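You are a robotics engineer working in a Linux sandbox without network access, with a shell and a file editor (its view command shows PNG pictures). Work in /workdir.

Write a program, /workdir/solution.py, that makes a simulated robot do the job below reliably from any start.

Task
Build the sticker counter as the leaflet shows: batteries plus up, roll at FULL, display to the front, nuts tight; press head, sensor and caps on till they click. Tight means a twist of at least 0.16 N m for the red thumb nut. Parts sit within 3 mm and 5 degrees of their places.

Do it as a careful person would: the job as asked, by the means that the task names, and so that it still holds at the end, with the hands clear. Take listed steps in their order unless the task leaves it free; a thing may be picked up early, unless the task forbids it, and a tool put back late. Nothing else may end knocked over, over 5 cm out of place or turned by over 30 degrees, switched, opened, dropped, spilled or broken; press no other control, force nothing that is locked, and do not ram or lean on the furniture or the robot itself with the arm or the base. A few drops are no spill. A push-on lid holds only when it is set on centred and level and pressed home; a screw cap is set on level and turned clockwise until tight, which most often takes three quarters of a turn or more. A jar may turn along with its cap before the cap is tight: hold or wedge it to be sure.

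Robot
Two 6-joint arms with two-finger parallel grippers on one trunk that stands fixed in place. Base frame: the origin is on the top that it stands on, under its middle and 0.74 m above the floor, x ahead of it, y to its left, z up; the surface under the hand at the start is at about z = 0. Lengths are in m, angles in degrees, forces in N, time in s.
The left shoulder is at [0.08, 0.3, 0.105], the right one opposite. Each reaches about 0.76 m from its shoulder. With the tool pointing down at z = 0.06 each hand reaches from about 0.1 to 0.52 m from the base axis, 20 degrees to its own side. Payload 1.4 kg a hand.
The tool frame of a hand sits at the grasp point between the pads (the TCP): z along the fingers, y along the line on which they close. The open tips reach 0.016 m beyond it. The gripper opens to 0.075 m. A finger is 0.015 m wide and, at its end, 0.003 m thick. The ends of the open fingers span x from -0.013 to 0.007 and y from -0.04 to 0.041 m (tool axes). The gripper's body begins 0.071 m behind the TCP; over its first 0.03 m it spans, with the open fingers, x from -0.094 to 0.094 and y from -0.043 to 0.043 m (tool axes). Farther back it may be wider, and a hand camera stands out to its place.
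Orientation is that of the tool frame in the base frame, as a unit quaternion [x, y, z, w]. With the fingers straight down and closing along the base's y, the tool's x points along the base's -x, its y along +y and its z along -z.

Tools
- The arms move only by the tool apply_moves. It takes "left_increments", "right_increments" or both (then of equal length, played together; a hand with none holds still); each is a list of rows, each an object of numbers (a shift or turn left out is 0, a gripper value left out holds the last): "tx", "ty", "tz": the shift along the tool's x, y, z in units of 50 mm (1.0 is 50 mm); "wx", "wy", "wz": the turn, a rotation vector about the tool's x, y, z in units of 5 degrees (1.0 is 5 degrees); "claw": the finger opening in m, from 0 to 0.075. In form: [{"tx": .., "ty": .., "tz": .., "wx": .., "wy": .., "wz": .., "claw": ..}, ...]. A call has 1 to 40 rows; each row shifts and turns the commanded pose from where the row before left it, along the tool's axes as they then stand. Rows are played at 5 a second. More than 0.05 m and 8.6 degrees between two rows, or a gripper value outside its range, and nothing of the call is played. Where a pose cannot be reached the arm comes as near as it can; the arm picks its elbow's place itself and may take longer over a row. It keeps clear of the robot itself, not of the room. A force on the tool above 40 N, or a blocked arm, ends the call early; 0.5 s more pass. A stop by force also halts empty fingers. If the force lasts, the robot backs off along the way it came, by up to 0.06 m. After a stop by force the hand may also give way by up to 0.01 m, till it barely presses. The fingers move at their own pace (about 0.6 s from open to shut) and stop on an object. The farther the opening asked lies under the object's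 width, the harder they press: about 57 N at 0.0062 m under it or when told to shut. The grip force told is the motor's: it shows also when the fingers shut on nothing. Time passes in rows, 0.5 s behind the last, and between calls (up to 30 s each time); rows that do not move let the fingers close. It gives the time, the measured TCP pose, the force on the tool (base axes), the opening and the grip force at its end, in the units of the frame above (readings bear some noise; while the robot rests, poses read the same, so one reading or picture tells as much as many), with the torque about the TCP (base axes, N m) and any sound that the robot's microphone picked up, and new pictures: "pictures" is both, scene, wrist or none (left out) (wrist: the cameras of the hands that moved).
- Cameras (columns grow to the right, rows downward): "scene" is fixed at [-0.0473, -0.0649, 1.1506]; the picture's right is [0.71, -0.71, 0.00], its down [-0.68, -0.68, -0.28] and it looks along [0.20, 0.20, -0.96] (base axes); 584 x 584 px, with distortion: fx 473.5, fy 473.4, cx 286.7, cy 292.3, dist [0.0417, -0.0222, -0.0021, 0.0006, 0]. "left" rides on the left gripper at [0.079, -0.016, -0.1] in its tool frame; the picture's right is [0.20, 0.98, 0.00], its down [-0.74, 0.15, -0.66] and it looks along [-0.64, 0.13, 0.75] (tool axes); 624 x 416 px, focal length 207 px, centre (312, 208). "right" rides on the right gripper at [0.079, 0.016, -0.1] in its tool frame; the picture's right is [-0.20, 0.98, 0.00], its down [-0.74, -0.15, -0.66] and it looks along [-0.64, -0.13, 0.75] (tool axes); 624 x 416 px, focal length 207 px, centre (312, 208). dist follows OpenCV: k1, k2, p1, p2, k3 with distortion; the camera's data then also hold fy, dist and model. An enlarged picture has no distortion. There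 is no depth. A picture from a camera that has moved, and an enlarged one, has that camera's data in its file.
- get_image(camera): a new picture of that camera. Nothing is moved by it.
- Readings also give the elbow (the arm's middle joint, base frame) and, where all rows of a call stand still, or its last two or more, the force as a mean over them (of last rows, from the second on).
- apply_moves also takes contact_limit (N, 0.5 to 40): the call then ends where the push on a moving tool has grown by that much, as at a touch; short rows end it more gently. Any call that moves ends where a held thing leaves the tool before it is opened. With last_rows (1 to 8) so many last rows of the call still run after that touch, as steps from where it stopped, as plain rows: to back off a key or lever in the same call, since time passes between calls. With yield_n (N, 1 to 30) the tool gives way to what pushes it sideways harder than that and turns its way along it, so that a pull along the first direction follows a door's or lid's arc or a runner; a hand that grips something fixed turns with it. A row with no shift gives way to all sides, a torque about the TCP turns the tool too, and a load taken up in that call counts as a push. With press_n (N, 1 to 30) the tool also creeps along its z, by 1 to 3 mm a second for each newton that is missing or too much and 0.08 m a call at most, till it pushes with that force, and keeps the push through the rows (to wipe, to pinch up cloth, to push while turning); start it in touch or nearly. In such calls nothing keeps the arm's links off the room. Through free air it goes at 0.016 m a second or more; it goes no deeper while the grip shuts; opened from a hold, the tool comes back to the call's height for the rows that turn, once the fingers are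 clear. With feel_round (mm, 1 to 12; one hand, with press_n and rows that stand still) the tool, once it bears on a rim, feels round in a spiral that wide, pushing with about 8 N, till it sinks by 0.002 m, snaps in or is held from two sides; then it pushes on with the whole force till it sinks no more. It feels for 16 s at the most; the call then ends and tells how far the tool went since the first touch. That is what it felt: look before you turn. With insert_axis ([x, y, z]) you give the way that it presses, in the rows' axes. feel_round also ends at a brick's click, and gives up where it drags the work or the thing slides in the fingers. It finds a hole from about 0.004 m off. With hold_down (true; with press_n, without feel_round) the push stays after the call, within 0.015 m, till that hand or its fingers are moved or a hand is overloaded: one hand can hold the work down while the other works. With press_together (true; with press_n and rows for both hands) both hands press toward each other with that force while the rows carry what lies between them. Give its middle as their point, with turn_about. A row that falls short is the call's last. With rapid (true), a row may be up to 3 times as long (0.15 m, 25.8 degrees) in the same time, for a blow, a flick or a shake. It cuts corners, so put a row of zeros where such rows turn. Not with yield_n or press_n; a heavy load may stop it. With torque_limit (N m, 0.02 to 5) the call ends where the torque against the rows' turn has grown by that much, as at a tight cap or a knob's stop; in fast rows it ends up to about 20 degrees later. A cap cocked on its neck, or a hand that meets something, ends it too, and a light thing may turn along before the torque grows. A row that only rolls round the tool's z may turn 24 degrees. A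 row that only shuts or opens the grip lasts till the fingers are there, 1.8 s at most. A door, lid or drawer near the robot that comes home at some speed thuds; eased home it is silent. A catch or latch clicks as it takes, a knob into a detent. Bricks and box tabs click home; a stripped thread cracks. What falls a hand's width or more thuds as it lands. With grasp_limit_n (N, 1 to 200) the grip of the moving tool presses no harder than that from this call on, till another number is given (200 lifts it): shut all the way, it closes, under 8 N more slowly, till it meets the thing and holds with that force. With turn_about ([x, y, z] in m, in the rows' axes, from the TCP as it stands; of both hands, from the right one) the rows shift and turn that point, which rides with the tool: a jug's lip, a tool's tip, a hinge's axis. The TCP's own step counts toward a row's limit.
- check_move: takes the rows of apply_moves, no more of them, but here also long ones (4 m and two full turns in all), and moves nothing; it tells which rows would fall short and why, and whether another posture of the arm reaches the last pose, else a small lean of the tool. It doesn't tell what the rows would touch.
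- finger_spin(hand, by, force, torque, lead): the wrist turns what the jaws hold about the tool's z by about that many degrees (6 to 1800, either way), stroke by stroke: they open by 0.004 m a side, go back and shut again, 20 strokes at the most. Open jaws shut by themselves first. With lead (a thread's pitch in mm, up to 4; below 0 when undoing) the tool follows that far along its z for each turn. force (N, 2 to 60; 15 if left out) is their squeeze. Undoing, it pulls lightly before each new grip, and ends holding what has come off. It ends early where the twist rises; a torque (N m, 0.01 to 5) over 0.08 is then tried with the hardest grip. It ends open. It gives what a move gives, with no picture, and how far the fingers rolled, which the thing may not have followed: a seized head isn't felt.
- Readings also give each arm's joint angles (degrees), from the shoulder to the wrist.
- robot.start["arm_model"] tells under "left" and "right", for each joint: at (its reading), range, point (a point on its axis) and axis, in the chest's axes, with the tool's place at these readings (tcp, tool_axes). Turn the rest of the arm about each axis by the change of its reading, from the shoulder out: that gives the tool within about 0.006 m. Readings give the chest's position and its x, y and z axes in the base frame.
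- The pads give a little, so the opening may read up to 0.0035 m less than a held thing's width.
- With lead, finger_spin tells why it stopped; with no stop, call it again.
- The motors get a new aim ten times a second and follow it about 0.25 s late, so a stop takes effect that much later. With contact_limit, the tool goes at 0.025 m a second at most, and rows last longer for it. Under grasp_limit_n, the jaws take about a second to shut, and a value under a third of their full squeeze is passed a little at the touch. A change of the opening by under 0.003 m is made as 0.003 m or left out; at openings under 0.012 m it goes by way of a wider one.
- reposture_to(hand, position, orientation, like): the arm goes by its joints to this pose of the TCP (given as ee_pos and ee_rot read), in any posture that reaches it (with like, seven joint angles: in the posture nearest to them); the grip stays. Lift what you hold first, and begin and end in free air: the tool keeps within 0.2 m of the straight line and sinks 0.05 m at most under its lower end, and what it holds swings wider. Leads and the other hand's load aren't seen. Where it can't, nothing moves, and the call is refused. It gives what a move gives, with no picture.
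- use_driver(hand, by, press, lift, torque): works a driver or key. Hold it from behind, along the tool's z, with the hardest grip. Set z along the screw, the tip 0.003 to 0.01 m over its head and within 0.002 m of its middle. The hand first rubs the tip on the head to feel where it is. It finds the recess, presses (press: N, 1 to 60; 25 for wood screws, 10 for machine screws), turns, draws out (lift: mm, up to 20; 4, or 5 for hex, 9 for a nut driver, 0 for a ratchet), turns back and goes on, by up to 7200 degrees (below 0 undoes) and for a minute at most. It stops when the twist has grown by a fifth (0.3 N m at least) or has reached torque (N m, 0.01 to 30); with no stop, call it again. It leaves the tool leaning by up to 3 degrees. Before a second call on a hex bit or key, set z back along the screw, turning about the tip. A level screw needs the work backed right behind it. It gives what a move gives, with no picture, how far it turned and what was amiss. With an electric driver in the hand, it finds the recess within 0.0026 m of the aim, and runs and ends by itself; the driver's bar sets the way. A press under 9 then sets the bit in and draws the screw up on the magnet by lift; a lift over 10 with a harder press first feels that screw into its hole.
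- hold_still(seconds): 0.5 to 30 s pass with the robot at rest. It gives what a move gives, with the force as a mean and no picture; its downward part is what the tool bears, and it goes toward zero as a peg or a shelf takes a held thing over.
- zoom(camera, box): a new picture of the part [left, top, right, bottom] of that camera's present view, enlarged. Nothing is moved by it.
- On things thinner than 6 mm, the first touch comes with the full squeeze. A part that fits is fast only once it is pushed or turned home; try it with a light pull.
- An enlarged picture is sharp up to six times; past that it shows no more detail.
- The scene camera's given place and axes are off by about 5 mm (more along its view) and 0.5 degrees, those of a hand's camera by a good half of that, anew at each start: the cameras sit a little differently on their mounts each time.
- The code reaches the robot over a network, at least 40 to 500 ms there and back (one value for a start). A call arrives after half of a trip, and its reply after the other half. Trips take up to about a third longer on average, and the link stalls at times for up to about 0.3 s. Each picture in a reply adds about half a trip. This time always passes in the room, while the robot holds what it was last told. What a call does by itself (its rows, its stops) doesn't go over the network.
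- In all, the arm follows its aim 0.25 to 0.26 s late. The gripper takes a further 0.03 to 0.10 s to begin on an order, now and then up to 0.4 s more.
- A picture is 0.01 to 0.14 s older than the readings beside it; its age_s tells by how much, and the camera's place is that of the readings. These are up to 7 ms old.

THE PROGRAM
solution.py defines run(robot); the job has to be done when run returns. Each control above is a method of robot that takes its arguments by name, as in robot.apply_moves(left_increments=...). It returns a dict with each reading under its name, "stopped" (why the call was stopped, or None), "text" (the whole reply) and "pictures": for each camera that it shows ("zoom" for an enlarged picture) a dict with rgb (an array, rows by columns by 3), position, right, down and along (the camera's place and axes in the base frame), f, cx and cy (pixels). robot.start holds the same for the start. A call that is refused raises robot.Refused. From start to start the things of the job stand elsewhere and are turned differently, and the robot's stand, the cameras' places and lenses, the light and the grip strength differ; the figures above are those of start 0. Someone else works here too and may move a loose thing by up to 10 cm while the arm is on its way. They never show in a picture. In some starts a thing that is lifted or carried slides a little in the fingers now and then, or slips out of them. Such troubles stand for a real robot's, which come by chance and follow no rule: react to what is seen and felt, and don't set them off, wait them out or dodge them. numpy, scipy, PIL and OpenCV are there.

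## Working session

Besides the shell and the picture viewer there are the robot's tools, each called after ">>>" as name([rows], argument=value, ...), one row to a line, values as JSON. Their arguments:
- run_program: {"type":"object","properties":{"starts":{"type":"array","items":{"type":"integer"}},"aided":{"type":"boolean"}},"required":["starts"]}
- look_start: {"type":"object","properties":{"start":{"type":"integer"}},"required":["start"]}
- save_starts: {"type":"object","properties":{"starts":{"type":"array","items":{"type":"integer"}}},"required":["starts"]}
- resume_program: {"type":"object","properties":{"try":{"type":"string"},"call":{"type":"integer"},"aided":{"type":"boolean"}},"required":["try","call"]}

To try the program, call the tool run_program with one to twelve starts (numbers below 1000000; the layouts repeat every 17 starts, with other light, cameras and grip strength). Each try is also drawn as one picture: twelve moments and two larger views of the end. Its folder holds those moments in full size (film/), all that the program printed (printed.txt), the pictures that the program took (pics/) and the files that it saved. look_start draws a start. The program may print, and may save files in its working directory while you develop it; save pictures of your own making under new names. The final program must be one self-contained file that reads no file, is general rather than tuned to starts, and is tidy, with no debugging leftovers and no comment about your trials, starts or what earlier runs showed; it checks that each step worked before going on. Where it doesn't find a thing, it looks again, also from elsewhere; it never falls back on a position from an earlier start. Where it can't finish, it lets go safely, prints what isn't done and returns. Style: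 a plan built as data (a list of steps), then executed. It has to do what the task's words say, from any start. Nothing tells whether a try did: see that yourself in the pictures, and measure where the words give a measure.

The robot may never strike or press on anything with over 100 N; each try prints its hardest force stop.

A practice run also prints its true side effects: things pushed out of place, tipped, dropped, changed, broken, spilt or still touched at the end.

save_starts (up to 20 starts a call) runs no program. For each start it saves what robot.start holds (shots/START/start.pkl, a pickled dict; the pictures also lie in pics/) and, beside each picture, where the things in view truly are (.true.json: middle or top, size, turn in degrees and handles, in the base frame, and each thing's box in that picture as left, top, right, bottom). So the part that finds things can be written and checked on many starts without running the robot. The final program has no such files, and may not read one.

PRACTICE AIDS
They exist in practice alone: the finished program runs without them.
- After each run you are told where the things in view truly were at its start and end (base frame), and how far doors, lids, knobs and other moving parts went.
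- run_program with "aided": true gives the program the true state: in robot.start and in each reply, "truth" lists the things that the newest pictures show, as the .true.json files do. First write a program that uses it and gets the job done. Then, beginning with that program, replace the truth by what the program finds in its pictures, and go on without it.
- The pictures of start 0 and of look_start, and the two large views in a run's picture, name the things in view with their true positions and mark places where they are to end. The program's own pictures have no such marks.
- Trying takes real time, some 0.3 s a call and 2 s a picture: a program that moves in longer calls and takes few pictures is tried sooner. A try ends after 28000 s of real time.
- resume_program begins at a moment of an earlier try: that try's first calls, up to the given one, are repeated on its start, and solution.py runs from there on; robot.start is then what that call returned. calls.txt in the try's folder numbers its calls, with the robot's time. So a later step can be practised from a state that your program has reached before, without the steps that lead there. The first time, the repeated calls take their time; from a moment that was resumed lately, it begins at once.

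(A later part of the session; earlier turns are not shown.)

```bash
cd /workdir; cat src/f_detect.py src/g_arm.py
```

```text
# ---------------------------------------------------------------- finding things by colour

# Ranges of log red/green, log blue/green and log green, each less that of the table.
COLOURS = {
    "table": ((-0.025, 0.03), (-0.04, 0.02), (-0.5, 0.3)),
    "orange": ((0.4, 0.8), (-1.1, -0.3), (-1.0, -0.1)),
    "brown": ((0.13, 0.27), (-0.38, -0.14), (-1.2, -0.1)),
    "red": ((0.5, 1.2), (-0.15, 0.1), (-1.5, -0.5)),
    "gold": ((0.05, 0.4), (-1.3, -0.35), (-1.1, 0.5)),
    "yellow": ((0.05, 0.22), (-2.2, -0.45), (-1.1, 0.3)),
    "green": ((-0.9, -0.2), (-0.45, -0.12), (-1.3, -0.3)),
    "blue": ((-0.7, -0.25), (0.3, 0.8), (-1.3, -0.2)),
    "clear": ((-0.13, -0.06), (0.07, 0.14), (-0.45, 0.05)),
    "cream": ((-0.03, 0.02), (-0.16, -0.075), (-0.15, 0.4)),
    "print": ((-0.9, -0.12), (-0.3, 0.2), (-0.9, -0.1)),
    "white": ((-0.15, -0.015), (0.045, 0.2), (0.12, 0.7)),
    "shade": ((-0.06, 0.02), (-0.05, 0.09), (-0.6, 0.3)),
    "grey": ((-0.08, -0.02), (0.085, 0.16), (-0.45, 0.25)),
    "side": ((-0.07, 0.02), (-0.03, 0.15), (-0.85, 0.0)),
    "display": ((-0.14, -0.03), (-0.35, -0.08), (-1.0, 0.0)),
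    "black": ((-0.1, 0.06), (-0.05, 0.2), (-2.5, -0.8)),
    "hole": ((-3, 3), (-3, 3), (-4, -0.85)),
    "bore": ((-0.15, 0.1), (-0.1, 0.15), (-4, -0.1)),
}
SHARES = {"print": 0.3, "hole": 0.7, "bore": 0.6, "white": 0.85, "gold": 0.85}
KEY_COLOURS = {"battery": ("green", 17), "sensor": ("yellow", 27), "head": ("grey", 62), "bush": ("gold", 8),
               "platter": ("orange", 2), "roll": ("cream", 34), "core": ("brown", 25), "flange": ("blue", 10),
               "nut": ("red", 8), "roller": ("white", 36), "cap": ("black", 7)}
CELL = 2.5 * MM
MAP_X, MAP_Y = np.arange(-0.06, 0.8, CELL), np.arange(-0.9, 0.9, CELL)


def table_colour(view, things, white=None):
    """The log colour of the table in a view; white is what it mostly is for this camera."""
    uv = grid(np.arange(8.0, view.size[0], 12), np.arange(8.0, view.size[1], 12))
    X, log = view.on_level(uv, 0), np.log(view.sample(uv[None])[0] + 4)
    ok = (norm(X - view.T[:3, 3]) < 0.45) & view.shows(X, things)
    if white is None:
        return np.median(log[ok], 0)
    ok &= (np.ptp(log - white, axis=1) < 0.06) & (abs(log - white)[:, 1] < 0.6)
    return white + (np.percentile((log - white)[ok, 1], 55) if ok.sum() > 30 else 0)


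def in_range(log, stuff, softness=1.0):
    """How much (0 to 1) log colours look like the stuff."""
    tones = np.stack([log[..., 0] - log[..., 1], log[..., 2] - log[..., 1], log[..., 1]], -1)
    low, high = np.array(COLOURS[stuff], np.float32).T
    nearest = tones.clip(low, high)
    excess = (tones - nearest) / (softness * (0.2 * abs(nearest) + np.float32([0.012, 0.012, 0.05])).clip(None, 0.15))
    return np.exp(-(excess**2).sum(-1))


def likeness(view, stuff, uv=None):
    """How much each pixel (or those at uv) looks like the stuff, in the light that the table shows near it."""
    if "log" not in view.memo:
        log = np.log(cv2.GaussianBlur(np.float32(view.rgb), (0, 0), 0.6) + 4) - np.float32(view.white)
        coarse, light = cv2.resize(log, None, fx=0.125, fy=0.125, interpolation=cv2.INTER_AREA), 0
        for softness in (1.5, 1.0):
            table = in_range(coarse - light, "table", softness)[..., None]
            sums = cv2.GaussianBlur(np.dstack([coarse * table, table]), (0, 0), 0.018 * view.f)
            light = sums[..., :3] / (sums[..., 3:] + 0.05)
        view.memo["log"] = np.int16(4000 * (log - cv2.resize(light, tuple(view.size))))
    return in_range((np.float32(view.memo["log"]) if uv is None else view.sample(uv, view.memo["log"])) / 4000, stuff)


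def slopes(view, uv=None):
    """The gradients of the three log colours in each pixel, or at uv."""
    if "slopes" not in view.memo:
        blur = max(1, view.f / 400)
        log = cv2.GaussianBlur(np.log(np.float32(view.rgb) + 20), (0, 0), blur) * blur / 8
        both = np.stack([cv2.Sobel(log, -1, 1, 0), cv2.Sobel(log, -1, 0, 1)], -1).reshape(*log.shape[:2], 6)
        view.memo["slopes"] = np.uint8((128.5 + 400 * both).clip(0, 255))
    return ((np.float32(view.memo["slopes"]) if uv is None else view.sample(uv, view.memo["slopes"])) - 128) / 400


def hand_free(view):
    """A picture that is 1 where no screen is in the way."""
    if "free" not in view.memo:
        uv = grid(np.arange(0.0, view.size[0], 4), np.arange(0.0, view.size[1], 4)) + 1.5
        free = view.shows(put(view.T, np.c_[(uv - view.middle) / view.f, np.ones(len(uv))] * 0.3))
        view.memo["free"] = cv2.erode(np.float32(free.reshape(-1, (view.size[1] + 3) // 4).T), np.ones((3, 3)))
    return cv2.resize(view.memo["free"], tuple(view.size), interpolation=cv2.INTER_NEAREST)


def ground(view):
    """A picture that is 1 on the table: smooth, of its colour, and of one piece with that near the robot."""
    table, edge = likeness(view, "table"), (slopes(view) ** 2).sum(2) > 3 * 0.018**2
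    n, labels = cv2.connectedComponents(cv2.erode(np.uint8((table > 0.4) & ~edge), None), connectivity=4)
    X = square(0.25, 0.006) + view.T[:3, 3] * [1, 1, 0]
    uv = view.project(X[(reach_to(X) < 0.39) & view.shows(X)]).astype(int)
    keep = (np.bincount(labels[uv[:, 1], uv[:, 0]], minlength=n) > 20) & (np.arange(n) > 0)
    return cv2.dilate(np.uint8(keep[labels]), np.ones((7, 7))) * table


def level_maps(view, image, z):
    """A picture laid on the level z of the map, and the weight of its view there."""
    C = inv(view.T)[:3] @ [[0, CELL, MAP_X[0]], [CELL, 0, MAP_Y[0]], [0, 0, z], [0, 0, 1]]
    H = np.array([[view.f, 0, view.middle[0]], [0, view.f, view.middle[1]], [0, 0, 1]]) @ C
    like, free = (cv2.warpPerspective(image, H, (len(MAP_Y), len(MAP_X)), flags=cv2.WARP_INVERSE_MAP | cv2.INTER_LINEAR)
                  for image in (image, hand_free(view)))
    ahead = C[2, 0] * np.arange(len(MAP_Y)) + C[2, 1] * np.arange(len(MAP_X))[:, None] + C[2, 2] > 0.02
    steep = 1 + ((MAP_X[:, None] - view.T[0, 3]) ** 2 + (MAP_Y - view.T[1, 3]) ** 2) / 0.25**2
    return like, (free * ahead / steep**2).astype(np.float32)


def consensus(views, stuff, z):
    maps = [level_maps(view, likeness(view, stuff), z) for view in views]
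    return sum(like * weight for like, weight in maps) / (sum(weight for _, weight in maps) + 0.01)


def disc(radius):
    n = 2 * int(radius / CELL) + 1
    return cv2.getStructuringElement(cv2.MORPH_ELLIPSE, (n, n))


def cell_of(X):
    index = np.round((np.asarray(X)[..., :2] - [MAP_X[0], MAP_Y[0]]) / CELL).astype(int)
    return index[..., 0].clip(0, len(MAP_X) - 1), index[..., 1].clip(0, len(MAP_Y) - 1)


def fixtures(bare):
    """A map of what is broad and long: walls, the leaflet, racks and the like."""
    _, labels, boxes, _ = cv2.connectedComponentsWithStats(cv2.morphologyEx(np.uint8(~bare), cv2.MORPH_OPEN, disc(0.016)))
    return (labels > 0) & (boxes[:, 2:4].max(1) * CELL > 0.15)[labels]


def match(kind, T, shifts, view, others=()):
    """How well (0 to 1) a view shows the colours of a part at T moved by each shift; and how much of it shows."""
    model, eye = KINDS[kind].model, put(inv(T), view.T[:3, 3])
    patches = [patch for piece in model for patch in piece.skin(eye, max(1.8, KINDS[kind].radius / 6) * MM)]
    stuffs, X = np.concatenate([[stuff] * len(X) for stuff, X in patches]), np.concatenate([X for _, X in patches])
    facing = ~hidden(model, eye, X)
    shown = facing & view.shows(put(T, X), others)
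    line = outline(model, T, view, 4, others)
    rim = view.on_level(line.uv + line.normal * max(2.5, 3 * MM * view.f / norm(eye)), put(T, line.X)[:, 2:])
    rim = rim[~hidden(model, eye, put(inv(T), rim)) & view.shows(rim, others)]
    scores = [np.ones(len(shifts)) * shown.any()]
    for stuff in np.unique(stuffs[shown]):
        uv = view.project(put(T, X[shown & (stuffs == stuff)]) + shifts[:, None])
        if uv.shape[1] > 2:
            scores.append(np.minimum(likeness(view, stuff, uv).mean(1) / SHARES.get(stuff, 0.95), 1))
    if len(rim) > 2:
        scores.append(np.minimum((1 - likeness(view, KEY_COLOURS[kind][0], view.project(rim + shifts[:, None])).mean(1)) / 0.95, 1))
    if len(line.X) > 2:
        slope = slopes(view, view.project(put(T, line.X) + shifts[:, None])).reshape(len(shifts), -1, 3, 2)
        scores.append(0.25 + 0.75 * np.tanh(norm((slope * line.normal[:, None]).sum(-1)) / 0.06).mean(1))
    return np.prod(scores, 0) ** 0.5, shown.sum() / max(facing.sum(), 1)


Seen = namedtuple("Seen", "score weight fit view")


def square(span, step):
    ticks = np.linspace(-span, span, 2 * int(span / step) + 1)
    return grid(ticks, ticks, [0.0])


def observe(kind, T, view, span, others=()):
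    """Looks in one view for a part that stands within span of T."""
    shifts = square(span, max(1.2 * MM, span / 12))
    colour, shown = match(kind, T, shifts, view, others)
    T = shifted(T, shifts[(colour - 0.02 * norm(shifts) / span).argmax()])
    prior = spread([0.4, 0.4, 6 if kind in BOXES else 0.01], [3, 3, 1.5])
    fit = fit_edges(KINDS[kind].model, T, [view], prior, (3, 2, 1) if view.f > 300 else (1, 1), others, spacing=3)
    pixels = view.f * MM / norm(T[:3, 3] - view.T[:3, 3])
    return Seen(colour.max() * min(1, fit.support / 0.65), shown * min(pixels, 3) ** 2, fit, view)


def best_yaw(kind, T, views, span, others=()):
    """The pose near T at which the colours of a box fit the views best."""
    shifts, best = square(span, 2.5 * MM), (-1, T)
    for yaw in np.arange(0, 180, 10) * DEG:
        turned = T @ upright(0, 0, 0, yaw)
        score = sum(np.multiply(*match(kind, turned, shifts, view, others)) for view in views)
        best = max(best, (score.max(), shifted(turned, shifts[score.argmax()])), key=lambda b: b[0])
    return best[1]


def appraise(kind, T, views, others=(), span=0.008):
    """The score (0 to 1) of a part near T over the best views, its pose and the single results."""
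    middle = put(T, [[0, 0, 0.6 * KINDS[kind].height * MM]])
    views = sorted((v for v in views if v.shows(middle, others)[0]), key=lambda v: norm(middle[0] - v.T[:3, 3]) / v.f)[:5]
    if kind in BOXES and views:
        T = best_yaw(kind, T, views[:3], 2 * span, others)
    seen = [observe(kind, T, view, max(span, 0.3 * KINDS[kind].radius * MM), others) for view in views]
    weights = np.array([s.weight * s.score for s in seen]) + 1e-9
    if seen:
        T = seen[weights.argmax()].fit.T
        T = upright(*(weights**2 @ [s.fit.T[:2, 3] for s in seen] / (weights**2).sum()), 0, heading(T))
    return weights.sum() / (sum(s.weight for s in seen) + 0.03), T, seen


def peaks(kind, views, chance, count):
    """The places on the map where the views agree most on the key colour of this kind."""
    stuff, z = KEY_COLOURS[kind]
    radius = KINDS[kind].radius * MM
    votes = consensus(views, stuff, z * MM)
    votes = cv2.GaussianBlur(votes, (0, 0), 0.6 * min(radius, 0.03) / CELL) - cv2.GaussianBlur(votes, (0, 0), 2 * radius / CELL)
    votes *= chance
    for _ in range(count):
        i, j = np.unravel_index(votes.argmax(), votes.shape)
        if votes[i, j] < 0.01:
            return
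        yield upright(MAP_X[i], MAP_Y[j])
        cv2.circle(votes, (int(j), int(i)), int((1.5 * radius + 0.008) / CELL), 0, -1)


# ---------------------------------------------------------------- the arms

ROW_NAMES = ("wx", "wy", "wz", "tx", "ty", "tz")
ROW_UNITS = np.repeat([5 * DEG, 50 * MM], 3)
STIFFNESS = 2300.0  # N/m, of the arm against a push from below


class Setback(Exception):
    """A step did not go as meant."""


def line(start, end, step):
    """Poses from start to end that lie at most step (and 7 degrees) apart."""
    turn, shift = untwist(inv(start) @ end)[:3], end[:3, 3] - start[:3, 3]
    n = int(max(norm(shift) / step, norm(turn) / (7 * DEG))) + 1
    return [shifted(start @ pose(rot(turn * k / n)), shift * k / n) for k in range(1, n + 1)]


class Arm:
    """An arm with its gripper and camera.  It reads and aims in its own measure; all else is true."""

    def __init__(self, robot, side):
        self.robot, self.side, self.load = robot, side, None
        self.take(robot.start)
        self.aim = self.read
        self.lens, self.white = View(robot.start["pictures"][side]), None
        self.kinematics = Kinematics(side, inv(self.read) @ self.lens.T)

    def take(self, reply):
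        side = self.side
        self.read = pose(Rotation.from_quat(reply[f"{side}_ee_rot"]).as_matrix(), reply[f"{side}_ee_pos"])
        self.width, self.force = reply[f"{side}_width"], np.array(reply[f"{side}_ft_force"])
        self.text, self.stopped = reply.get("text", ""), reply.get("stopped")

    @property
    def T(self):
        return self.kinematics.true(self.read)

    def aim_for(self, T):
        return forward(self.side, self.kinematics.joints_for(T))

    def play(self, aims, claw=None, rest=0, **options):
        """Moves through the aims and then rests for some rows; tells whether it got through."""
        steps = [untwist(inv(a) @ b) for a, b in zip([self.aim, *aims], aims)] + [np.zeros(6)] * rest
        if not np.isfinite(steps).all():
            raise Setback("a pose is out of reach")
        rows = [dict(zip(ROW_NAMES, (step / ROW_UNITS).tolist())) for step in steps]
        if claw is not None:
            rows[0]["claw"] = float(np.clip(claw, 0, 0.075))
        for k in range(0, len(rows), 40):
            self.take(self.robot.apply_moves(**{f"{self.side}_increments": rows[k:k + 40]}, **options))
            if self.stopped:
                break
        start, self.aim = self.aim, [self.aim, *aims][-1]
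        if "row's line" in (self.stopped or ""):
            way = unit((self.aim - start)[:3, 3])
            self.aim = shifted(self.aim, way * (way @ (self.read - self.aim)[:3, 3]))
        elif self.stopped or "press_n" in options:
            self.aim = shifted(self.read, -UP * self.force[2] / STIFFNESS)
            note('   ', self.side, {k: v for k, v in options.items() if k != 'insert_axis'}, self.stopped, 'F', self.force, [l for l in self.text.split('\n')[1:] if not l.startswith(('left', 'right', 'chest', 'stopped'))])
        return not self.stopped

    def follow(self, joints, step, **options):
        """Moves freely through a close run of joint angles."""
        aims, poses = [self.aim], [forward(self.side, q) for q in joints]
        for T, after in itertools.zip_longest(poses, poses[1:]):
            if after is None or len(line(aims[-1], after, step)) > 1:
                aims += line(aims[-1], T, step)
        done = self.play(aims[1:], **options)
        self.recentre()
        return done

    def recentre(self):
        """In free air the hand rests near its aim; that keeps track of the aim."""
        lag = untwist(inv(self.aim) @ self.read)
        self.aim = self.aim @ twist(lag * (1 if norm(lag[3:]) > 4 * MM else 0.3))

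    def move(self, goal, step=0.012, **options):
        """Moves along a straight line."""
        done = self.play([self.aim_for(T) for T in line(self.kinematics.true(self.aim), goal, step)], **options)
        if done:
            self.recentre()
        return done

    def shift(self, by, step=0.012, **options):
        """Moves on from the present aim."""
        start = self.kinematics.true(self.aim)
        return self.play([self.aim_for(T) for T in line(start, shifted(start, by), step)], **options)

    def settle(self, place, within, tries=6):
        """Nudges the hand against the joints' friction till it stands at place."""
        gain, last = 0.8, np.zeros(3)
        for _ in range(tries):
            miss = (place - self.T[:3, 3]) * [1, 1, 0.4]
            if norm(miss) < within:
                break
            gain *= 0.5 if miss @ last < -0.5 * last @ last else 1
            self.shift(gain * miss)
            last = miss
        note('   settled', _, (place - self.T[:3, 3]) / MM, 'bias', (self.aim - self.read)[:3, 3] / MM)

    def press(self, force, rows=8, **options):
        """Pushes straight down."""
        down = self.aim_for(shifted(self.T, -0.01 * UP))[:3, 3] - self.read[:3, 3]
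        self.play([], rest=rows, press_n=force, insert_axis=(unit(down) @ self.aim[:3, :3]).tolist(), **options)

    def ease(self):
        """Takes the push off what the hand stands on."""
        for _ in range(3):
            if self.force[2] > 3:
                self.shift(UP * (self.force[2] - 1) / STIFFNESS)

    def grip(self, width, **options):
        self.play([], claw=width, rest=3, **options)

    def picture(self, around=None):
        """A view of the hand's camera: the whole one, or one enlarged around some points."""
        if around is None:
            reply = self.robot.get_image(camera=self.side)
        else:
            uv, whole = self.lens.pixels(put(inv(self.T @ self.kinematics.mount), around)), self.lens.size
            size = whole * np.clip((np.ptp(uv, axis=0) / whole).max(), 1 / 6, 0.95)
            corner = np.clip((uv.min(0) + uv.max(0) - size) / 2, 0, whole - size)
            reply = self.robot.zoom(camera=self.side, box=np.r_[corner, corner + size].astype(int).tolist())
        view = View(next(iter(reply["pictures"].values())))
        view.arm, view.T = self, self.kinematics.camera(view)
        view.screens = [(hand_screen(self.width), inv(self.kinematics.mount))]
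        return view
```

```bash
cd /workdir; cat src/h_world.py src/i_plan.py
```

```text
# ---------------------------------------------------------------- what is known of the table

LEVELS = np.arange(0, 0.42, 0.01)
FAR = 0.04  # distances beyond this are all the same


class Thing:
    """The base or a part.  While held it has a grip (its pose in the tool), once fitted a seat (on the base)."""

    def __init__(self, kind, T, score=1.0):
        self.kind, self.T, self.score, self.grip, self.seat = kind, T, score, None, None
        self.model = BASE if kind == "base" else KINDS[kind].model
        self.radius, self.height = (0.16, 0.1) if kind == "base" else (KINDS[kind].radius * MM, KINDS[kind].height * MM)

    def box(self, margin):
        """The corners of a box around it."""
        r = self.radius + margin
        return put(self.T, grid([-r, r], [-r, r], [0, self.height]))

    def points(self):
        """Points all over it, in its own frame."""
        ticks = np.linspace(-self.radius, self.radius, 3 + 2 * int(self.radius / 0.008))
        X = grid(ticks, ticks, np.linspace(0, self.height, 4))
        return X[distance_to(self.model, X) < 2 * MM]


def distance_to(model, X):
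    return np.min([piece.distance(X) for piece in model if piece.planes is not None], 0)


class World:
    def __init__(self):
        self.base, self.parts = None, []
        self.bare = np.zeros((len(MAP_X), len(MAP_Y)), bool)
        self.seen = np.zeros(self.bare.shape, np.float32)
        self.roof = np.full(self.bare.shape, LEVELS[-1], np.float32)
        self.room = None

    def things(self, but=()):
        return [t for t in [self.base, *self.parts] if t is not None and t.grip is None and t not in but]

    def screens(self, but=()):
        return [(t.model, t.T) for t in self.things(but)]

    def loose(self, kind=None):
        return [t for t in self.parts if t.seat is None and t.grip is None and kind in (None, t.kind)]

    def move_base(self, T):
        self.base.T = T
        for part in self.parts:
            if part.seat is not None:
                part.T = T @ part.seat

    def footprints(self, margin):
        """A map of the ground that the known things take up."""
        X, taken = grid(MAP_X, MAP_Y, [0.002]), np.zeros(self.bare.size, bool)
        for thing in self.things():
            near = norm(X - thing.T[:3, 3]) < thing.radius + thing.height + margin
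            taken[near] |= distance_to(thing.model, put(inv(thing.T), X[near])) < margin
        return taken.reshape(self.bare.shape)

    def learn(self, views):
        """Notes where the views show bare table; the air that they see it through is empty."""
        for view in views:
            like, weight = level_maps(view, ground(view), 0)
            through = (cv2.blur(like, (3, 3)) > 0.6) & (weight > 0.03)
            self.bare, self.seen = self.bare | through, np.maximum(self.seen, weight)
            through = cv2.erode(np.uint8(through), disc(CELL))
            foot = (view.T[1::-1, 3] - [MAP_Y[0], MAP_X[0]]) / CELL
            for z in LEVELS[LEVELS < 0.6 * view.T[2, 3]]:
                k = 1 - z / view.T[2, 3]
                free = cv2.warpAffine(through, np.c_[k * np.eye(2), (1 - k) * foot], self.bare.shape[::-1]) > 0
                self.roof[free] = np.minimum(self.roof[free], z)

    def chart(self):
        """Works out how far each point is from what is not of the kit.  Broad things may rise steeply away from the robot."""
        own = (MAP_X[:, None] < 0.14) & (abs(MAP_Y) < 0.42)
        self.bare |= self.footprints(0.012)
        broad = fixtures(self.bare | own)
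        odd = cv2.morphologyEx(np.uint8(~(self.bare | own | self.footprints(0.03))), cv2.MORPH_OPEN, disc(0.005))
        depth = np.zeros(broad.shape)
        for i in range(1, len(MAP_X)):
            depth[i] = broad[i] * (depth[i - 1] + CELL)
        self.top = np.minimum(self.roof, np.where(broad, 0.025 + 1.9 * depth, 0.065 * odd))
        sideways = [cv2.distanceTransform(np.uint8(self.top[::2, ::2] <= z), cv2.DIST_L2, 5).clip(0, 99) * 2 * CELL - CELL
                    for z in LEVELS]
        self.room = np.array([np.min([np.hypot(sideways[j].clip(0, FAR), max(LEVELS[k] - LEVELS[j] - 0.005, 0))
                                      for j in range(max(k - 4, 0), k + 1)], 0) for k in range(len(LEVELS))], np.float32)

    def clearance(self, X, but=(), more=()):
        """How far the points X are from the room, the robot's stand, the things and more (model, pose) pairs."""
        shape, X = X.shape[:-1], X.reshape(-1, 3)
        if self.room is None:
            gap = np.minimum(X[:, 2] - 0.1, FAR)
        else:
            index = [X[:, 2] / LEVELS[1], (X[:, 0] - MAP_X[0]) / (2 * CELL), (X[:, 1] - MAP_Y[0]) / (2 * CELL)]
            gap = map_coordinates(self.room, index, order=1, mode="nearest").astype(float)
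        for model, T in [(STAND, np.eye(4)), *self.screens(but), *more]:
            solid = [piece for piece in model if piece.planes is not None]
            reach = max(norm(piece.centre) + np.linalg.norm(piece.half) + getattr(piece, "r", 0) for piece in solid)
            near = np.flatnonzero((abs(X[:, 0] - T[0, 3]) < reach + FAR) & (abs(X[:, 1] - T[1, 3]) < reach + FAR))
            near = near[X[near, 2] < T[2, 3] + reach + FAR]
            gap[near] = np.minimum(gap[near], distance_to(solid, put(inv(T), X[near])))
        return gap.reshape(shape)

# ---------------------------------------------------------------- planning routes and grasps

PINCH = np.array([0, 0, 10 * MM])  # where in the tool a part's axis passes
PLAY = 18 * MM                     # how much wider than a part the fingers come to it
RELEASE = 10 * MM                  # and how much wider they leave it
LEANS = np.array([0, 5, 10, 15, 20, 27, 35, 45, -7, -15, -25, -35]) * DEG
YAWS = np.arange(-180, 180, 15) * DEG


def hand_clearance(world, poses, X, but=(), more=()):
    """How near the tool's points X come to anything, at each of the poses."""
    return world.clearance(X @ poses[..., :3, :3].swapaxes(-1, -2) + poses[..., None, :3, 3], but, more).min(-1)


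def route(world, arm, goal, width, more):
    """Joint angles that lead the hand and its load to the goal, clear of all things."""
    start, end = arm.kinematics.joints_for(arm.T), arm.kinematics.joints_for(goal)
    if joint_margin(end) < 0:
        raise Setback("a place is out of reach")
    X = np.r_[hand_points(max(width, arm.width)), put(arm.load.grip, arm.load.points()) if arm.load else np.zeros((0, 3))]
    raised = lambda q, by: q - [0, by * DEG, 0, 0, 0, 0]
    folded = np.r_[(start[0] + end[0]) / 2, np.array([-15, 105, 65, 0, 0]) * DEG]
    detours = [[]] + [[raised(start, a), *middle, raised(end, b)] for middle in ([], [folded])
                      for a, b in ((6, 6), (12, 12), (0, 12), (12, 0), (20, 20), (8, 24), (24, 8), (30, 30))]
    best = (np.inf, 0, None)
    for vias in detours:
        stops = [start, *vias, end]
        joints = np.concatenate([[start]] + [np.linspace(a, b, 2 + int(abs(b - a).max() / (2 * DEG)))[1:] for a, b in zip(stops, stops[1:])])
        poses = np.array([arm.kinematics.pose_at(q) for q in joints])
        gap = hand_clearance(world, poses, X, more=more)
        gone = np.r_[0, np.cumsum(norm(np.diff(poses[:, :3, 3], axis=0)))]
        need = np.minimum(0.025, np.minimum(gap[0] + 0.2 * gone, gap[-1] + 0.2 * (gone[-1] - gone)) - 0.002)
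        best = min(best, ((need - gap).max(), gap.min() - min(gap[0], gap[-1], 0.005), joints), key=lambda b: b[0])
        if best[0] <= 0:
            break
    note('   route', len(vias), 'short %.1f ends %.1f %.1f least %.1f' % (best[0] / MM, gap[0] / MM, gap[-1] / MM, gap.min() / MM))
    if best[1] < -0.002:
        raise Setback("there is no clear way")
    return best[2]


def tool_at(kind, T, yaw, lean):
    """The pose of the tool that holds a part standing at T."""
    R = tool_rot(yaw, lean)
    height = (GRASPS[kind].tip + 6 * np.cos(lean) + 6.3 * abs(np.sin(lean))) * MM
    return pose(R, T[:3, 3] + height * UP - R @ PINCH)


def stance_costs(world, arm, poses, rise, width, but, more):
    """The cost of working at each tool pose and on the way up from it; infinite where that can't be done."""
    heights = np.linspace(0, rise, 2 + int(rise / 0.035))
    strokes = poses[:, None] + (pose(None, UP) - np.eye(4)) * heights[:, None, None]
    q = arm.kinematics.joints_for(strokes)
    margin, gap = joint_margin(q).min(1), np.zeros(len(poses))
    able = margin > 2 * DEG
    if able.any():
        gap[able] = hand_clearance(world, strokes[able], hand_points(width), but, more).min(1)
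    cost = (3 * ((0.014 - gap).clip(0) / 0.01) ** 2 + ((10 * DEG - margin).clip(0) / (7 * DEG)) ** 2
            + (q[:, 0, 4] / (35 * DEG)) ** 2 + (q[:, 0, 5] / (160 * DEG)) ** 2)
    return np.where(able & (gap > 1.5 * MM), cost, np.inf)


class Stances:
    """The best heading of the hand and its cost, by arm, by face of the part and by lean, for a part at T."""

    def __init__(self, world, arms, part, T, rise, play):
        self.T = T
        shape = (len(arms), 4 if part.kind in BOXES else 1, len(LEANS))
        self.cost, self.yaw = np.zeros(shape), np.zeros(shape)
        for a, face in np.ndindex(shape[:2]):
            yaws = np.array([heading(T) + face * np.pi / 2]) if part.kind in BOXES else YAWS
            poses = np.array([tool_at(part.kind, T, yaw, lean) for lean in LEANS for yaw in yaws])
            width = min(width_of(part.kind, face) + play, 0.075)
            cost = stance_costs(world, arms[a], poses, rise, width, [part], []).reshape(len(LEANS), -1)
            self.cost[a, face], self.yaw[a, face] = cost.min(1), yaws[cost.argmin(1)]


def width_of(kind, face):
    widths = GRASPS[kind].widths
    return widths[face % len(widths)] * MM


def lift_of(kind):
    """How far the hand goes straight down to a part on the table, and up again."""
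    return max(KINDS[kind].height - GRASPS[kind].tip + 15, 35) * MM


Carry = namedtuple("Carry", "cost arm width lean yaw_from yaw_to to")


def best_carry(arms, part, source, target, easy_lean):
    cost = source.cost + target.cost + (LEANS / easy_lean) ** 2
    at = np.unravel_index(cost.argmin(), cost.shape)
    return Carry(cost[at], arms[at[0]], width_of(part.kind, at[1]), LEANS[at[2]], source.yaw[at], target.yaw[at], target.T)


def free_spots(world, arms, part, goal, count):
    """Roomy places on the table that the arm nearest to the part and the one nearest to its goal reach well."""
    X = grid(np.arange(0.1, 0.52, 0.01), np.arange(-0.6, 0.6, 0.01), [0.008])
    around = X[:, None] + np.r_[circle(12) * (part.radius + 0.005), circle(6) * part.radius / 2]
    room = world.clearance(around, [part]).min(1)
    merit = np.where((room > 0.012) & world.bare[cell_of(around)].all(1), room, -np.inf)
    for end, easy in ((part.T, 0.42), (goal, 0.36)):
        out = norm((X - min((shoulder(arm.side) for arm in arms), key=lambda s: norm(s - end[:3, 3])))[:, :2])
        merit -= 0.25 * ((out - easy).clip(0) + (0.22 - out).clip(0)) + 0.01 * norm(X - end[:3, 3])
    for _ in range(count):
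        spot = X[merit.argmax()]
        if np.isfinite(merit.max()):
            yield spot[:2]
        merit[norm(X - spot) < 0.05] = -np.inf


def plan_carry(world, arms, part, goal, rise):
    """The next carry of a part: to its goal, or else to a place from which it can be taken there."""
    def on_table(T):
        return Stances(world, arms, part, T, lift_of(part.kind), PLAY)

    source, target = on_table(part.T), Stances(world, arms, part, goal, rise, RELEASE)
    best = best_carry(arms, part, source, target, 12 * DEG)
    note('   direct', best.arm.side, '%.1f' % best.cost, np.array(best[3:6]) / DEG)
    if best.cost > 6:
        for spot in free_spots(world, arms, part, goal, 6):
            for yaw in np.arange(0, 360, 30) * DEG if part.kind in BOXES else [0]:
                halt = on_table(upright(*spot, 0, yaw))
                first = best_carry(arms, part, source, halt, 35 * DEG)
                cost = 3 + first.cost + best_carry(arms, part, halt, target, 12 * DEG).cost
                best = min(best, first._replace(cost=cost), key=lambda c: c.cost)
        note('   chosen', best.arm.side, '%.1f' % best.cost, np.array(best[3:6]) / DEG, best.to[:3, 3] / MM)
    if np.isinf(best.cost):
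        raise Setback(f"no hand can bring the {part.kind} to its place")
    return best


def viewpoint(world, arms, place, along=None):
    """An arm and a tool pose that give a good look at a place, if asked along a given direction or against it."""
    best = (np.inf, None, None)
    choices = grid(YAWS, np.array([0, 15, 30]) * DEG, [-0.03, 0.03, 0.09, 0.16], [0.11, 0.15])
    poses = np.array([pose(tool_rot(yaw, lean), place * [1, 1, 0] + rot(UP * yaw) @ [-back, 0, z]) for yaw, lean, back, z in choices])
    for arm in arms:
        eyes = poses @ arm.kinematics.mount
        sight = place - eyes[:, :3, 3]
        cost = norm(sight) / 0.04 + (sight[:, :2] ** 2).sum(1) / sight[:, 2] ** 2
        if along is not None:
            cost += 12 * (1 - abs(unit(sight) @ along))
        in_tool = np.einsum("hij,hi->hj", poses[:, :3, :3], place - poses[:, :3, 3])
        in_eye = put(inv(arm.kinematics.mount), in_tool)
        shown = arm.lens.inside(arm.lens.pixels(in_eye), 45) & (in_eye[:, 1] < 0.02 * in_eye[:, 2])
        shown &= joint_margin(arm.kinematics.joints_for(poses)) > 4 * DEG
        for k in sorted(np.flatnonzero(shown), key=lambda k: cost[k])[:40]:
            ray = place + np.linspace(0.04, 0.12, 9)[:, None] * -unit(sight[k])
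            total = cost[k] + 4 * (world.clearance(ray).min() < 0.003)
            if total < best[0] and hand_clearance(world, poses[k], hand_points(0)) > 0.025:
                best = (total, arm, poses[k])
    return best[1:]
```

```bash
cd /workdir; cat src/j_eyes.py src/k_job.py
```

```text
# ---------------------------------------------------------------- looking round

# Where the left hand looks from (x, y, z in m, heading and lean in degrees); the right one mirrors it.
LOOKS = [(0.26, 0.30, 0.16, 75, 0), (0.245, 0.31, 0.15, 110, 0), (0.30, 0.30, 0.155, 20, 0), (0.40, 0.29, 0.16, 15, 15),
         (0.38, 0.17, 0.155, -15, 15), (0.27, 0.24, 0.16, -35, 0), (0.26, 0.07, 0.16, -55, 8), (0.22, 0.20, 0.16, -95, 0)]
PARK = (0.22, 0.31, 0.17, 0, 10)
FIND_ORDER = ("platter", "flange", "roll", "head", "sensor", "nut", "battery", "core", "bush", "cap", "roller")
LIKELY, SURE = 0.33, 0.62  # scores of a part seen from afar


def look_pose(arm, x, y, z, yaw, lean):
    k = SIDE[arm.side]
    return pose(tool_rot(k * yaw * DEG, lean * DEG), (x, k * y, z))


def display_evidence(head, view):
    """Above 0 if the view shows the head's display on its -y face, below 0 if on the other."""
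    eye = put(inv(head.T), view.T[:3, 3])
    side = np.sign(eye[1])
    tones = []
    for low, high in ((42, 54), (8, 28)):
        X = put(head.T, grid(np.linspace(-17, 17, 12), [15.5 * side], np.linspace(low, high, 5)) * MM)
        X = X[view.shows(X)]
        if len(X) < 25:
            return 0.0
        colour = np.log(view.sample(view.project(X)[None])[0] + 4)
        tones.append(np.median(colour[:, 1] - colour[:, 2]))
    sight = eye - [0, 0.0155 * side, 0.048]
    pixels = 0.02 * view.f / norm(sight) * abs(unit(sight)[1])
    note('   display', view.arm.side, side, '%.2f px %.0f' % (tones[0] - tones[1], pixels))
    return -side * np.clip((tones[0] - tones[1] - 0.1) / 0.08, -1, 1) * np.clip((pixels - 4) / 10, 0, 2)


class Eyes:
    """Moves the hands about and keeps the world up to date with what their cameras see."""

    def __init__(self, robot):
        self.arms = [Arm(robot, side) for side in SIDE]
        self.world = World()
        self.mistaken = []

    def travel(self, arm, goal, width=None):
        """Takes a hand to a pose; the other one first gets out of the way."""
        other = next(a for a in self.arms if a is not arm)
        for mover, idle, to, claw in ((other, arm, look_pose(other, *PARK), 0.0), (arm, other, goal, width)):
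            if mover is arm or norm(mover.T[:3, 3] - to[:3, 3]) > 0.03:
                joints = route(self.world, mover, to, claw or 0.0, [(IDLE_HAND, idle.T)])
                if not mover.follow(joints, 0.025 if mover.load else 0.04, claw=claw):
                    raise Setback(f"the {mover.side} arm was stopped on its way")

    def picture(self, arm, around=None):
        view = arm.picture(around)
        view.white = table_colour(view, self.world.screens(), arm.white)
        return view

    def sweep(self):
        """Whole views from all the lookouts."""
        views = []
        for arm in self.arms:
            for look in LOOKS:
                self.travel(arm, look_pose(arm, *look), 0.0)
                views.append(self.picture(arm))
        return views

    def find_mounts(self):
        """Measures where each camera sits on its hand."""
        for arm in self.arms:
            best = (0, arm.kinematics.mount)
            for look in (LOOKS[2], LOOKS[5], LOOKS[0], LOOKS[7]):
                self.travel(arm, look_pose(arm, *look), 0.075)
                view = arm.picture(put(arm.T, grid([0.0], [-0.056, 0.056], [-0.03, 0.025])))
                view.screens = []
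                best = max(best, (fit_mount(arm.kinematics, view, arm.width), arm.kinematics.mount), key=lambda b: b[0])
                note('   mount', arm.side, '%.2f' % best[0], (arm.kinematics.mount - arm.kinematics.told_mount)[:3, 3] / MM)
                if best[0] > 0.8:
                    break
            arm.kinematics.mount = best[1]

    def calibrate(self, views):
        """Finds the base, and with it as the landmark how the arms' readings err."""
        guess = guess_base(views)
        near = [view for view in views if len(outline(BASE, guess, view).X) > 60]
        ways = [(T, [search_base(view, T) for view in near]) for T in (guess, guess @ upright(0, 0, 0, np.pi))]
        T, fits = max(ways, key=lambda way: sum(fit.support * fit.count for fit in way[1]))
        base = Thing("base", T)
        for _ in range(3):
            sightings = [sighting(view.arm.kinematics, view, base, fit, spread(0.1, 0.2))
                         for view, fit in zip(near, fits) if fit.support > 0.5 and fit.count > 50]
            if len({s.kinematics for s in sightings}) < 2:
                raise Setback("the base was not seen with both hands")
            misses = adjust(sightings, 8)
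            for view in views:
                view.T = view.arm.kinematics.camera(view)
            near, fits = views, [fit_edges(BASE, base.T, [view], spread(2, 10), (8, 4, 2, 1)) for view in views]
        note('   base', base.T[:2, 3] / MM, heading(base.T) / DEG, ''.join(s.kinematics.side[0] for s in sightings), misses.round())
        self.world.base = base
        for arm in self.arms:
            own = [view for view in views if view.arm is arm]
            arm.white = np.median([table_colour(view, self.world.screens()) for view in own], 0)
            for view in own:
                view.white = table_colour(view, self.world.screens(), arm.white)

    def survey(self):
        self.find_mounts()
        views = self.sweep()
        self.calibrate(views)
        self.world.learn(views)
        self.take_stock(views)

    def missing(self):
        return [kind for kind in FIND_ORDER for _ in range(KINDS[kind].count - sum(p.kind == kind for p in self.world.parts))]

    def detect(self, views):
        """Adds the missing parts that the views seem to show."""
        world, X = self.world, grid(MAP_X, MAP_Y).reshape(len(MAP_X), len(MAP_Y), 2)
        broad = cv2.erode(np.uint8(fixtures(world.bare)), disc(0.005)) > 0
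        for kind in dict.fromkeys(self.missing()):
            chance = ((reach_to(X) < 0.66) & (X[..., 0] > 0) & ~world.footprints(0.004)) * np.where(broad, 0.3, 1.0)
            for place in (place for other, place in self.mistaken if other == kind):
                chance[norm(X - place) < 0.02] = 0
            guesses = peaks(kind, views, chance, 3 * self.missing().count(kind) + 2)
            for score, T, _ in sorted((appraise(kind, T, views, world.screens()) for T in guesses), key=lambda found: -found[0]):
                if score > LIKELY and kind in self.missing() and chance[cell_of(T[:3, 3])] and not world.footprints(0.004)[cell_of(T[:3, 3])]:
                    world.parts.append(Thing(kind, T, score))
                    note('   found', kind, T[:2, 3] / MM, '%.2f' % score)
        world.chart()

    def look_at(self, place, radius, along=None):
        """A whole and an enlarged view of a place from near by; none if no hand gets there."""
        arm, T = viewpoint(self.world, self.arms, place, along)
        note('   look at', place / MM, arm and arm.side)
        if arm is None:
            return []
        self.travel(arm, T, 0.0)
        views = [self.picture(arm), self.picture(arm, place + radius * grid(*[[-0.8, 0.8]] * 3))]
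        self.world.learn(views[:1])
        return views

    def inspect(self, part):
        """Takes a close look at a doubtful part, and forgets it if it isn't there."""
        views = self.look_at(put(part.T, UP * part.height / 2), part.radius + 0.035)
        score, T, _ = appraise(part.kind, part.T, views[1:], self.world.screens([part]), 0.015)
        note('   inspect', part.kind, part.T[:2, 3] / MM, '%.2f -> %.2f' % (part.score, score), (T - part.T)[:2, 3] / MM)
        if score > 0.5:
            part.T, part.score = T, 1.0
        else:
            self.forget(part)
        return views

    def forget(self, part):
        self.world.parts.remove(part)
        self.mistaken.append((part.kind, part.T[:2, 3]))

    def take_stock(self, views, hint=None):
        """Looks round till all parts are found: first near the hint, then wherever the table isn't known to be bare."""
        world, X = self.world, grid(MAP_X, MAP_Y).reshape(len(MAP_X), len(MAP_Y), 2)
        fresh = (reach_to(X) < 0.62) & (reach_to(X) > 0.1) & (X[..., 0] > 0.02)
        for _ in range(16):
            self.detect(views)
            doubtful = [part for part in world.loose() if part.score < SURE]
            if not doubtful and not self.missing():
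                break
            for part in doubtful:
                views += self.inspect(part)
            if not doubtful:
                odd = ~world.bare & (cv2.dilate(np.uint8(world.bare), disc(0.025)) > 0)
                interest = fresh * (0.02 + odd) * (1.02 - world.seen) ** 2
                interest = cv2.GaussianBlur(interest * np.where(fixtures(world.bare), 0.1, 1), (0, 0), 0.015 / CELL) * fresh
                place = X[np.unravel_index(interest.argmax(), interest.shape)]
                fresh &= norm(X - place) > 0.08
                views += self.look_at(np.r_[place, 0.02], 0.08)
        for head in world.loose("head"):
            self.find_display(head, views)

    def find_display(self, head, views):
        """Turns the head's frame so that its display is on the -y face."""
        evidence = sum(display_evidence(head, view) for view in views)
        if abs(evidence) < 1:
            evidence += sum(display_evidence(head, view) for view in self.look_at(put(head.T, UP * 0.04), 0.05, head.T[:3, 1]))
        if evidence < 0:
            head.T = head.T @ upright(0, 0, 0, np.pi)
        note('   head', head.T[:2, 3] / MM, heading(head.T) / DEG, 'evidence %.1f' % evidence)

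# ---------------------------------------------------------------- the job

# at: the place on the base; gates: the heights of the part's foot at which it has to pass something; seat: that at
# which it is home (all mm); finish: what is left to do there.
Step = namedtuple("Step", "name kind at gates seat finish")
PLAN = (
    [Step(f"battery {k + 1}", "battery", at, (45.6,), 20.5, "set") for k, at in enumerate(CELLS)]
    + [Step("sensor", "sensor", SOCKET, (29.5,), 20, "click"), Step("head", "head", HOLDER, (71, 45.6), 20, "click")]
    + [Step(f"bush {k + 1}", "bush", at, (100, 85.3), 20, "set") for k, at in enumerate(SPINDLES)]
    + [Step(f"platter {k + 1}", "platter", at, (100, 85.3), 32, "set") for k, at in enumerate(SPINDLES)]
    + [Step("full roll", "roll", SPINDLES[0], (100, 68), 36, "set"), Step("empty core", "core", SPINDLES[1], (100, 68), 36, "set")]
    + [Step(f"flange {k + 1}", "flange", at, (100, 85.3), 70, "set") for k, at in enumerate(SPINDLES)]
    + [Step(f"roller {k + 1}", "roller", at, (78,), 34, "set") for k, at in enumerate(PINS)]
    + [Step(f"cap {k + 1}", "cap", at, (78,), 70, "click") for k, at in enumerate(PINS)]
    + [Step(f"nut {k + 1}", "nut", at, (100,), 85, "tighten") for k, at in enumerate(SPINDLES)]
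)
HOVER = 8 * MM


def seat_of(step):
    return upright(*np.multiply([*step.at, step.seat], MM))


class Job(Eyes):
    def choose(self, step):
        """The loose part for a step, so that it and its like travel least."""
        parts = self.world.loose(step.kind)
        goals = [(self.world.base.T @ seat_of(s))[:3, 3] for s in PLAN[PLAN.index(step):] if s.kind == step.kind]
        if not parts:
            raise Setback(f"no {step.kind} was found")
        return min(itertools.permutations(parts), key=lambda row: sum(norm(p.T[:3, 3] - g) ** 2 for p, g in zip(row, goals)))[0]

    def pick(self, part, carry):
        arm, lift = carry.arm, lift_of(part.kind) * UP
        turn = carry.yaw_from - heading(part.T)
        self.travel(arm, shifted(tool_at(part.kind, part.T, carry.yaw_from, carry.lean), lift), min(carry.width + PLAY, 0.075))
        view = self.picture(arm, part.box(0.012))
        seen = observe(part.kind, part.T, view, 0.01, self.world.screens([part]))
        note('   hover', '%.2f sup %.2f' % (seen.score, seen.fit.support), (seen.fit.T - part.T)[:3, 3] / MM, untwist(inv(part.T) @ seen.fit.T)[:3] / DEG)
        dev.show(view, [(part.model, seen.fit.T)])
        if seen.score < 0.3:
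            raise Setback(f"the {part.kind} is not where it was")
        T = upright(*seen.fit.T[:3, 3], heading(seen.fit.T))
        grasp = tool_at(part.kind, T, heading(T) + turn, carry.lean)
        arm.move(shifted(grasp, lift))
        if not arm.move(shifted(grasp, 2 * MM * UP), contact_limit=6):
            raise Setback(f"the fingers met something on their way to the {part.kind}")
        arm.settle(grasp[:3, 3], 0.8 * MM)
        before = arm.T
        arm.grip(0.0, grasp_limit_n=GRASPS[part.kind].force)
        note('   gripped', arm.width / MM, 'moved', (arm.T - before)[:3, 3] / MM, 'F', arm.force)
        if abs(arm.width - carry.width + 0.001) > 0.004:
            raise Setback(f"the fingers missed the {part.kind}")
        part.grip, arm.load = inv(arm.T) @ T, part
        part.grip[1, 3] -= put(inv(arm.T), put(T, UP * GRASPS[part.kind].tip * MM))[1]
        arm.shift(lift)
        arm.recentre()

    def measure_load(self, arm, view):
        """Finds how the part sits in the fingers."""
        part, tool = arm.load, view.T @ inv(arm.kinematics.mount)
        A = adjoint(pose(None, -PINCH) @ part.grip)
        prior = A.T @ spread([0.4, 1.5, 0.6], [2.5, 0.6, 2]) @ A + spread([99, 99, 99 if part.kind in BOXES else 0.01], 99)
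        fits = [fit_edges(part.model, tool @ shifted(part.grip, by), [view], prior, (3, 2, 1), spacing=4)
                for by in grid([0, -2, 2], [0], [0, -2, 2]) * MM]
        fit = max(fits, key=lambda fit: fit.support)
        grip = inv(tool) @ fit.T
        note('   in hand', 'sup %.2f n %d' % (fit.support, fit.count), untwist(pose(None, -PINCH) @ grip @ inv(part.grip) @ pose(None, PINCH)) / np.repeat([DEG, MM], 3), np.array([f.support for f in fits]) * 10)
        part.grip = grip
        return fit

    def put_down(self, carry):
        arm, part = carry.arm, carry.arm.load
        lift = lift_of(part.kind) * UP
        self.travel(arm, shifted(tool_at(part.kind, carry.to, carry.yaw_to, carry.lean), lift))
        view = arm.picture(put(arm.T @ part.grip @ inv(part.T), part.box(0.006)))
        self.measure_load(arm, view)
        dev.show(view, [(part.model, arm.T @ part.grip)])
        T = arm.T @ part.grip
        down = upright(*T[:2, 3], 0, heading(T)) @ inv(part.grip)
        arm.move(shifted(down, 8 * MM * UP))
        arm.shift(-16 * MM * UP, 0.002, contact_limit=4)
        note('   down at', (arm.T @ part.grip)[:3, 3] / MM)
        self.let_go(arm, lift)
        part.T = upright(*part.T[:2, 3], 0, heading(part.T))

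    def let_go(self, arm, lift):
        part = arm.load
        arm.ease()
        part.T, part.grip, arm.load = arm.T @ part.grip, None, None
        arm.grip(arm.width + RELEASE)
        arm.shift(lift)
        arm.recentre()

    def look_down(self, arm):
        """Measures the held part and, in the same view, the base under it."""
        world, part = self.world, arm.load
        held = arm.T @ part.grip
        views = [arm.picture(), arm.picture(np.r_[put(held @ inv(part.T), part.box(0.004)), [held[:3, 3] - 0.035 * UP]])]
        self.measure_load(arm, views[1])
        held = arm.T @ part.grip
        fit = fit_edges(BASE, world.base.T, views, spread(0.5, 3), (6, 3, 2, 1), world.screens([world.base]) + [(part.model, held)])
        note('   base', 'sup %.2f n %d' % (fit.support, fit.count), untwist(inv(world.base.T) @ fit.T) / np.repeat([DEG, MM], 3))
        for view in views: dev.show(view, [(part.model, held), (BASE, fit.T)])
        if fit.support < 0.5:
            raise Setback("the base is not where it was")
        return fit.T

    def insert(self, step, carry):
        world, arm, part = self.world, carry.arm, carry.arm.load
        rise = (step.gates[0] - step.seat) * MM + HOVER
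        self.travel(arm, shifted(tool_at(part.kind, carry.to, carry.yaw_to, carry.lean), rise * UP))
        base = self.look_down(arm)
        spin = 0 if part.kind in BOXES else heading(inv(base) @ arm.T @ part.grip)
        tool = lambda z: base @ upright(*np.multiply([*step.at, z], MM), spin) @ inv(part.grip)
        height = lambda: put(inv(base), (arm.T @ part.grip)[:3, 3])[2] / MM
        def say(what):
            off = (base @ seat_of(step))
            note('   %s %.1f' % (what, height()), (inv(off) @ arm.T @ part.grip)[:2, 3] / MM, 'tilt', (inv(off) @ arm.T @ part.grip)[:2, 2] / DEG, 'F', arm.force, 'w %.1f' % (arm.width / MM))
        home = step.gates[-1] - 4 if step.finish == "click" else step.seat + 2
        gates = list(step.gates)
        arm.move(tool(gates[0] + 3))
        for k in range(12):
            if len(gates) == 1 and k < 2 and height() > gates[0]:
                base = self.look_down(arm)
                say('seen')
            arm.settle(tool(gates[0] + 2.5)[:3, 3], 0.5 * MM if len(gates) == 1 else 1.0 * MM)
            say('over')
            if len(gates) > 1 and arm.shift((gates[1] + 2.5 - height()) * MM * base[:3, 2], 0.002, contact_limit=5):
                gates.pop(0)
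                continue
            if len(gates) == 1:
                arm.shift(-(height() - step.seat + 6) * MM * base[:3, 2], 0.002, contact_limit=5)
            say('stopped at')
            if height() < home:
                break
            base = self.look_down(arm)
            say('seen')
            if height() < gates[0] - 3:
                arm.press(10, 4)
                say('pushed to')
                arm.ease()
            elif k % 4 == 3:
                arm.press(10, 3, feel_round=9)
                say('felt to')
                arm.ease()
            if height() < home:
                break
            gates[0] = min(gates[0], height())
            arm.move(tool(gates[0] + 2.5))
        if step.finish == "click" and height() < home:
            arm.press(28, 10)
            say('pressed to')
        if height() > home and step.finish != "tighten":
            arm.move(tool(step.gates[0] + 8))
            raise Setback(f"the {part.kind} did not go in")
        self.let_go(arm, rise * UP)
        part.seat = seat_of(step)
        world.move_base(upright(*base[:2, 3], 0, heading(base)))
        view = arm.picture(part.box(0.02))
        dev.show(view, [(part.model, part.T)])

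    def fit(self, step):
        for _ in range(4):
            part, goal = self.choose(step), self.world.base.T @ seat_of(step)
            carry = plan_carry(self.world, self.arms, part, goal, (step.gates[0] - step.seat) * MM + HOVER)
            self.pick(part, carry)
            if carry.to is goal:
                return self.insert(step, carry)
            self.put_down(carry)


def run(robot):
    job = dev.resume(robot) or Job(robot)
    if job.world.base is None:
        job.survey()
    for step in PLAN[job.__dict__.get('done', 0):dev.LAST]:
        dev.save(job, PLAN.index(step))
        note(step.name.upper())
        job.fit(step)
    dev.save(job, dev.LAST)
```

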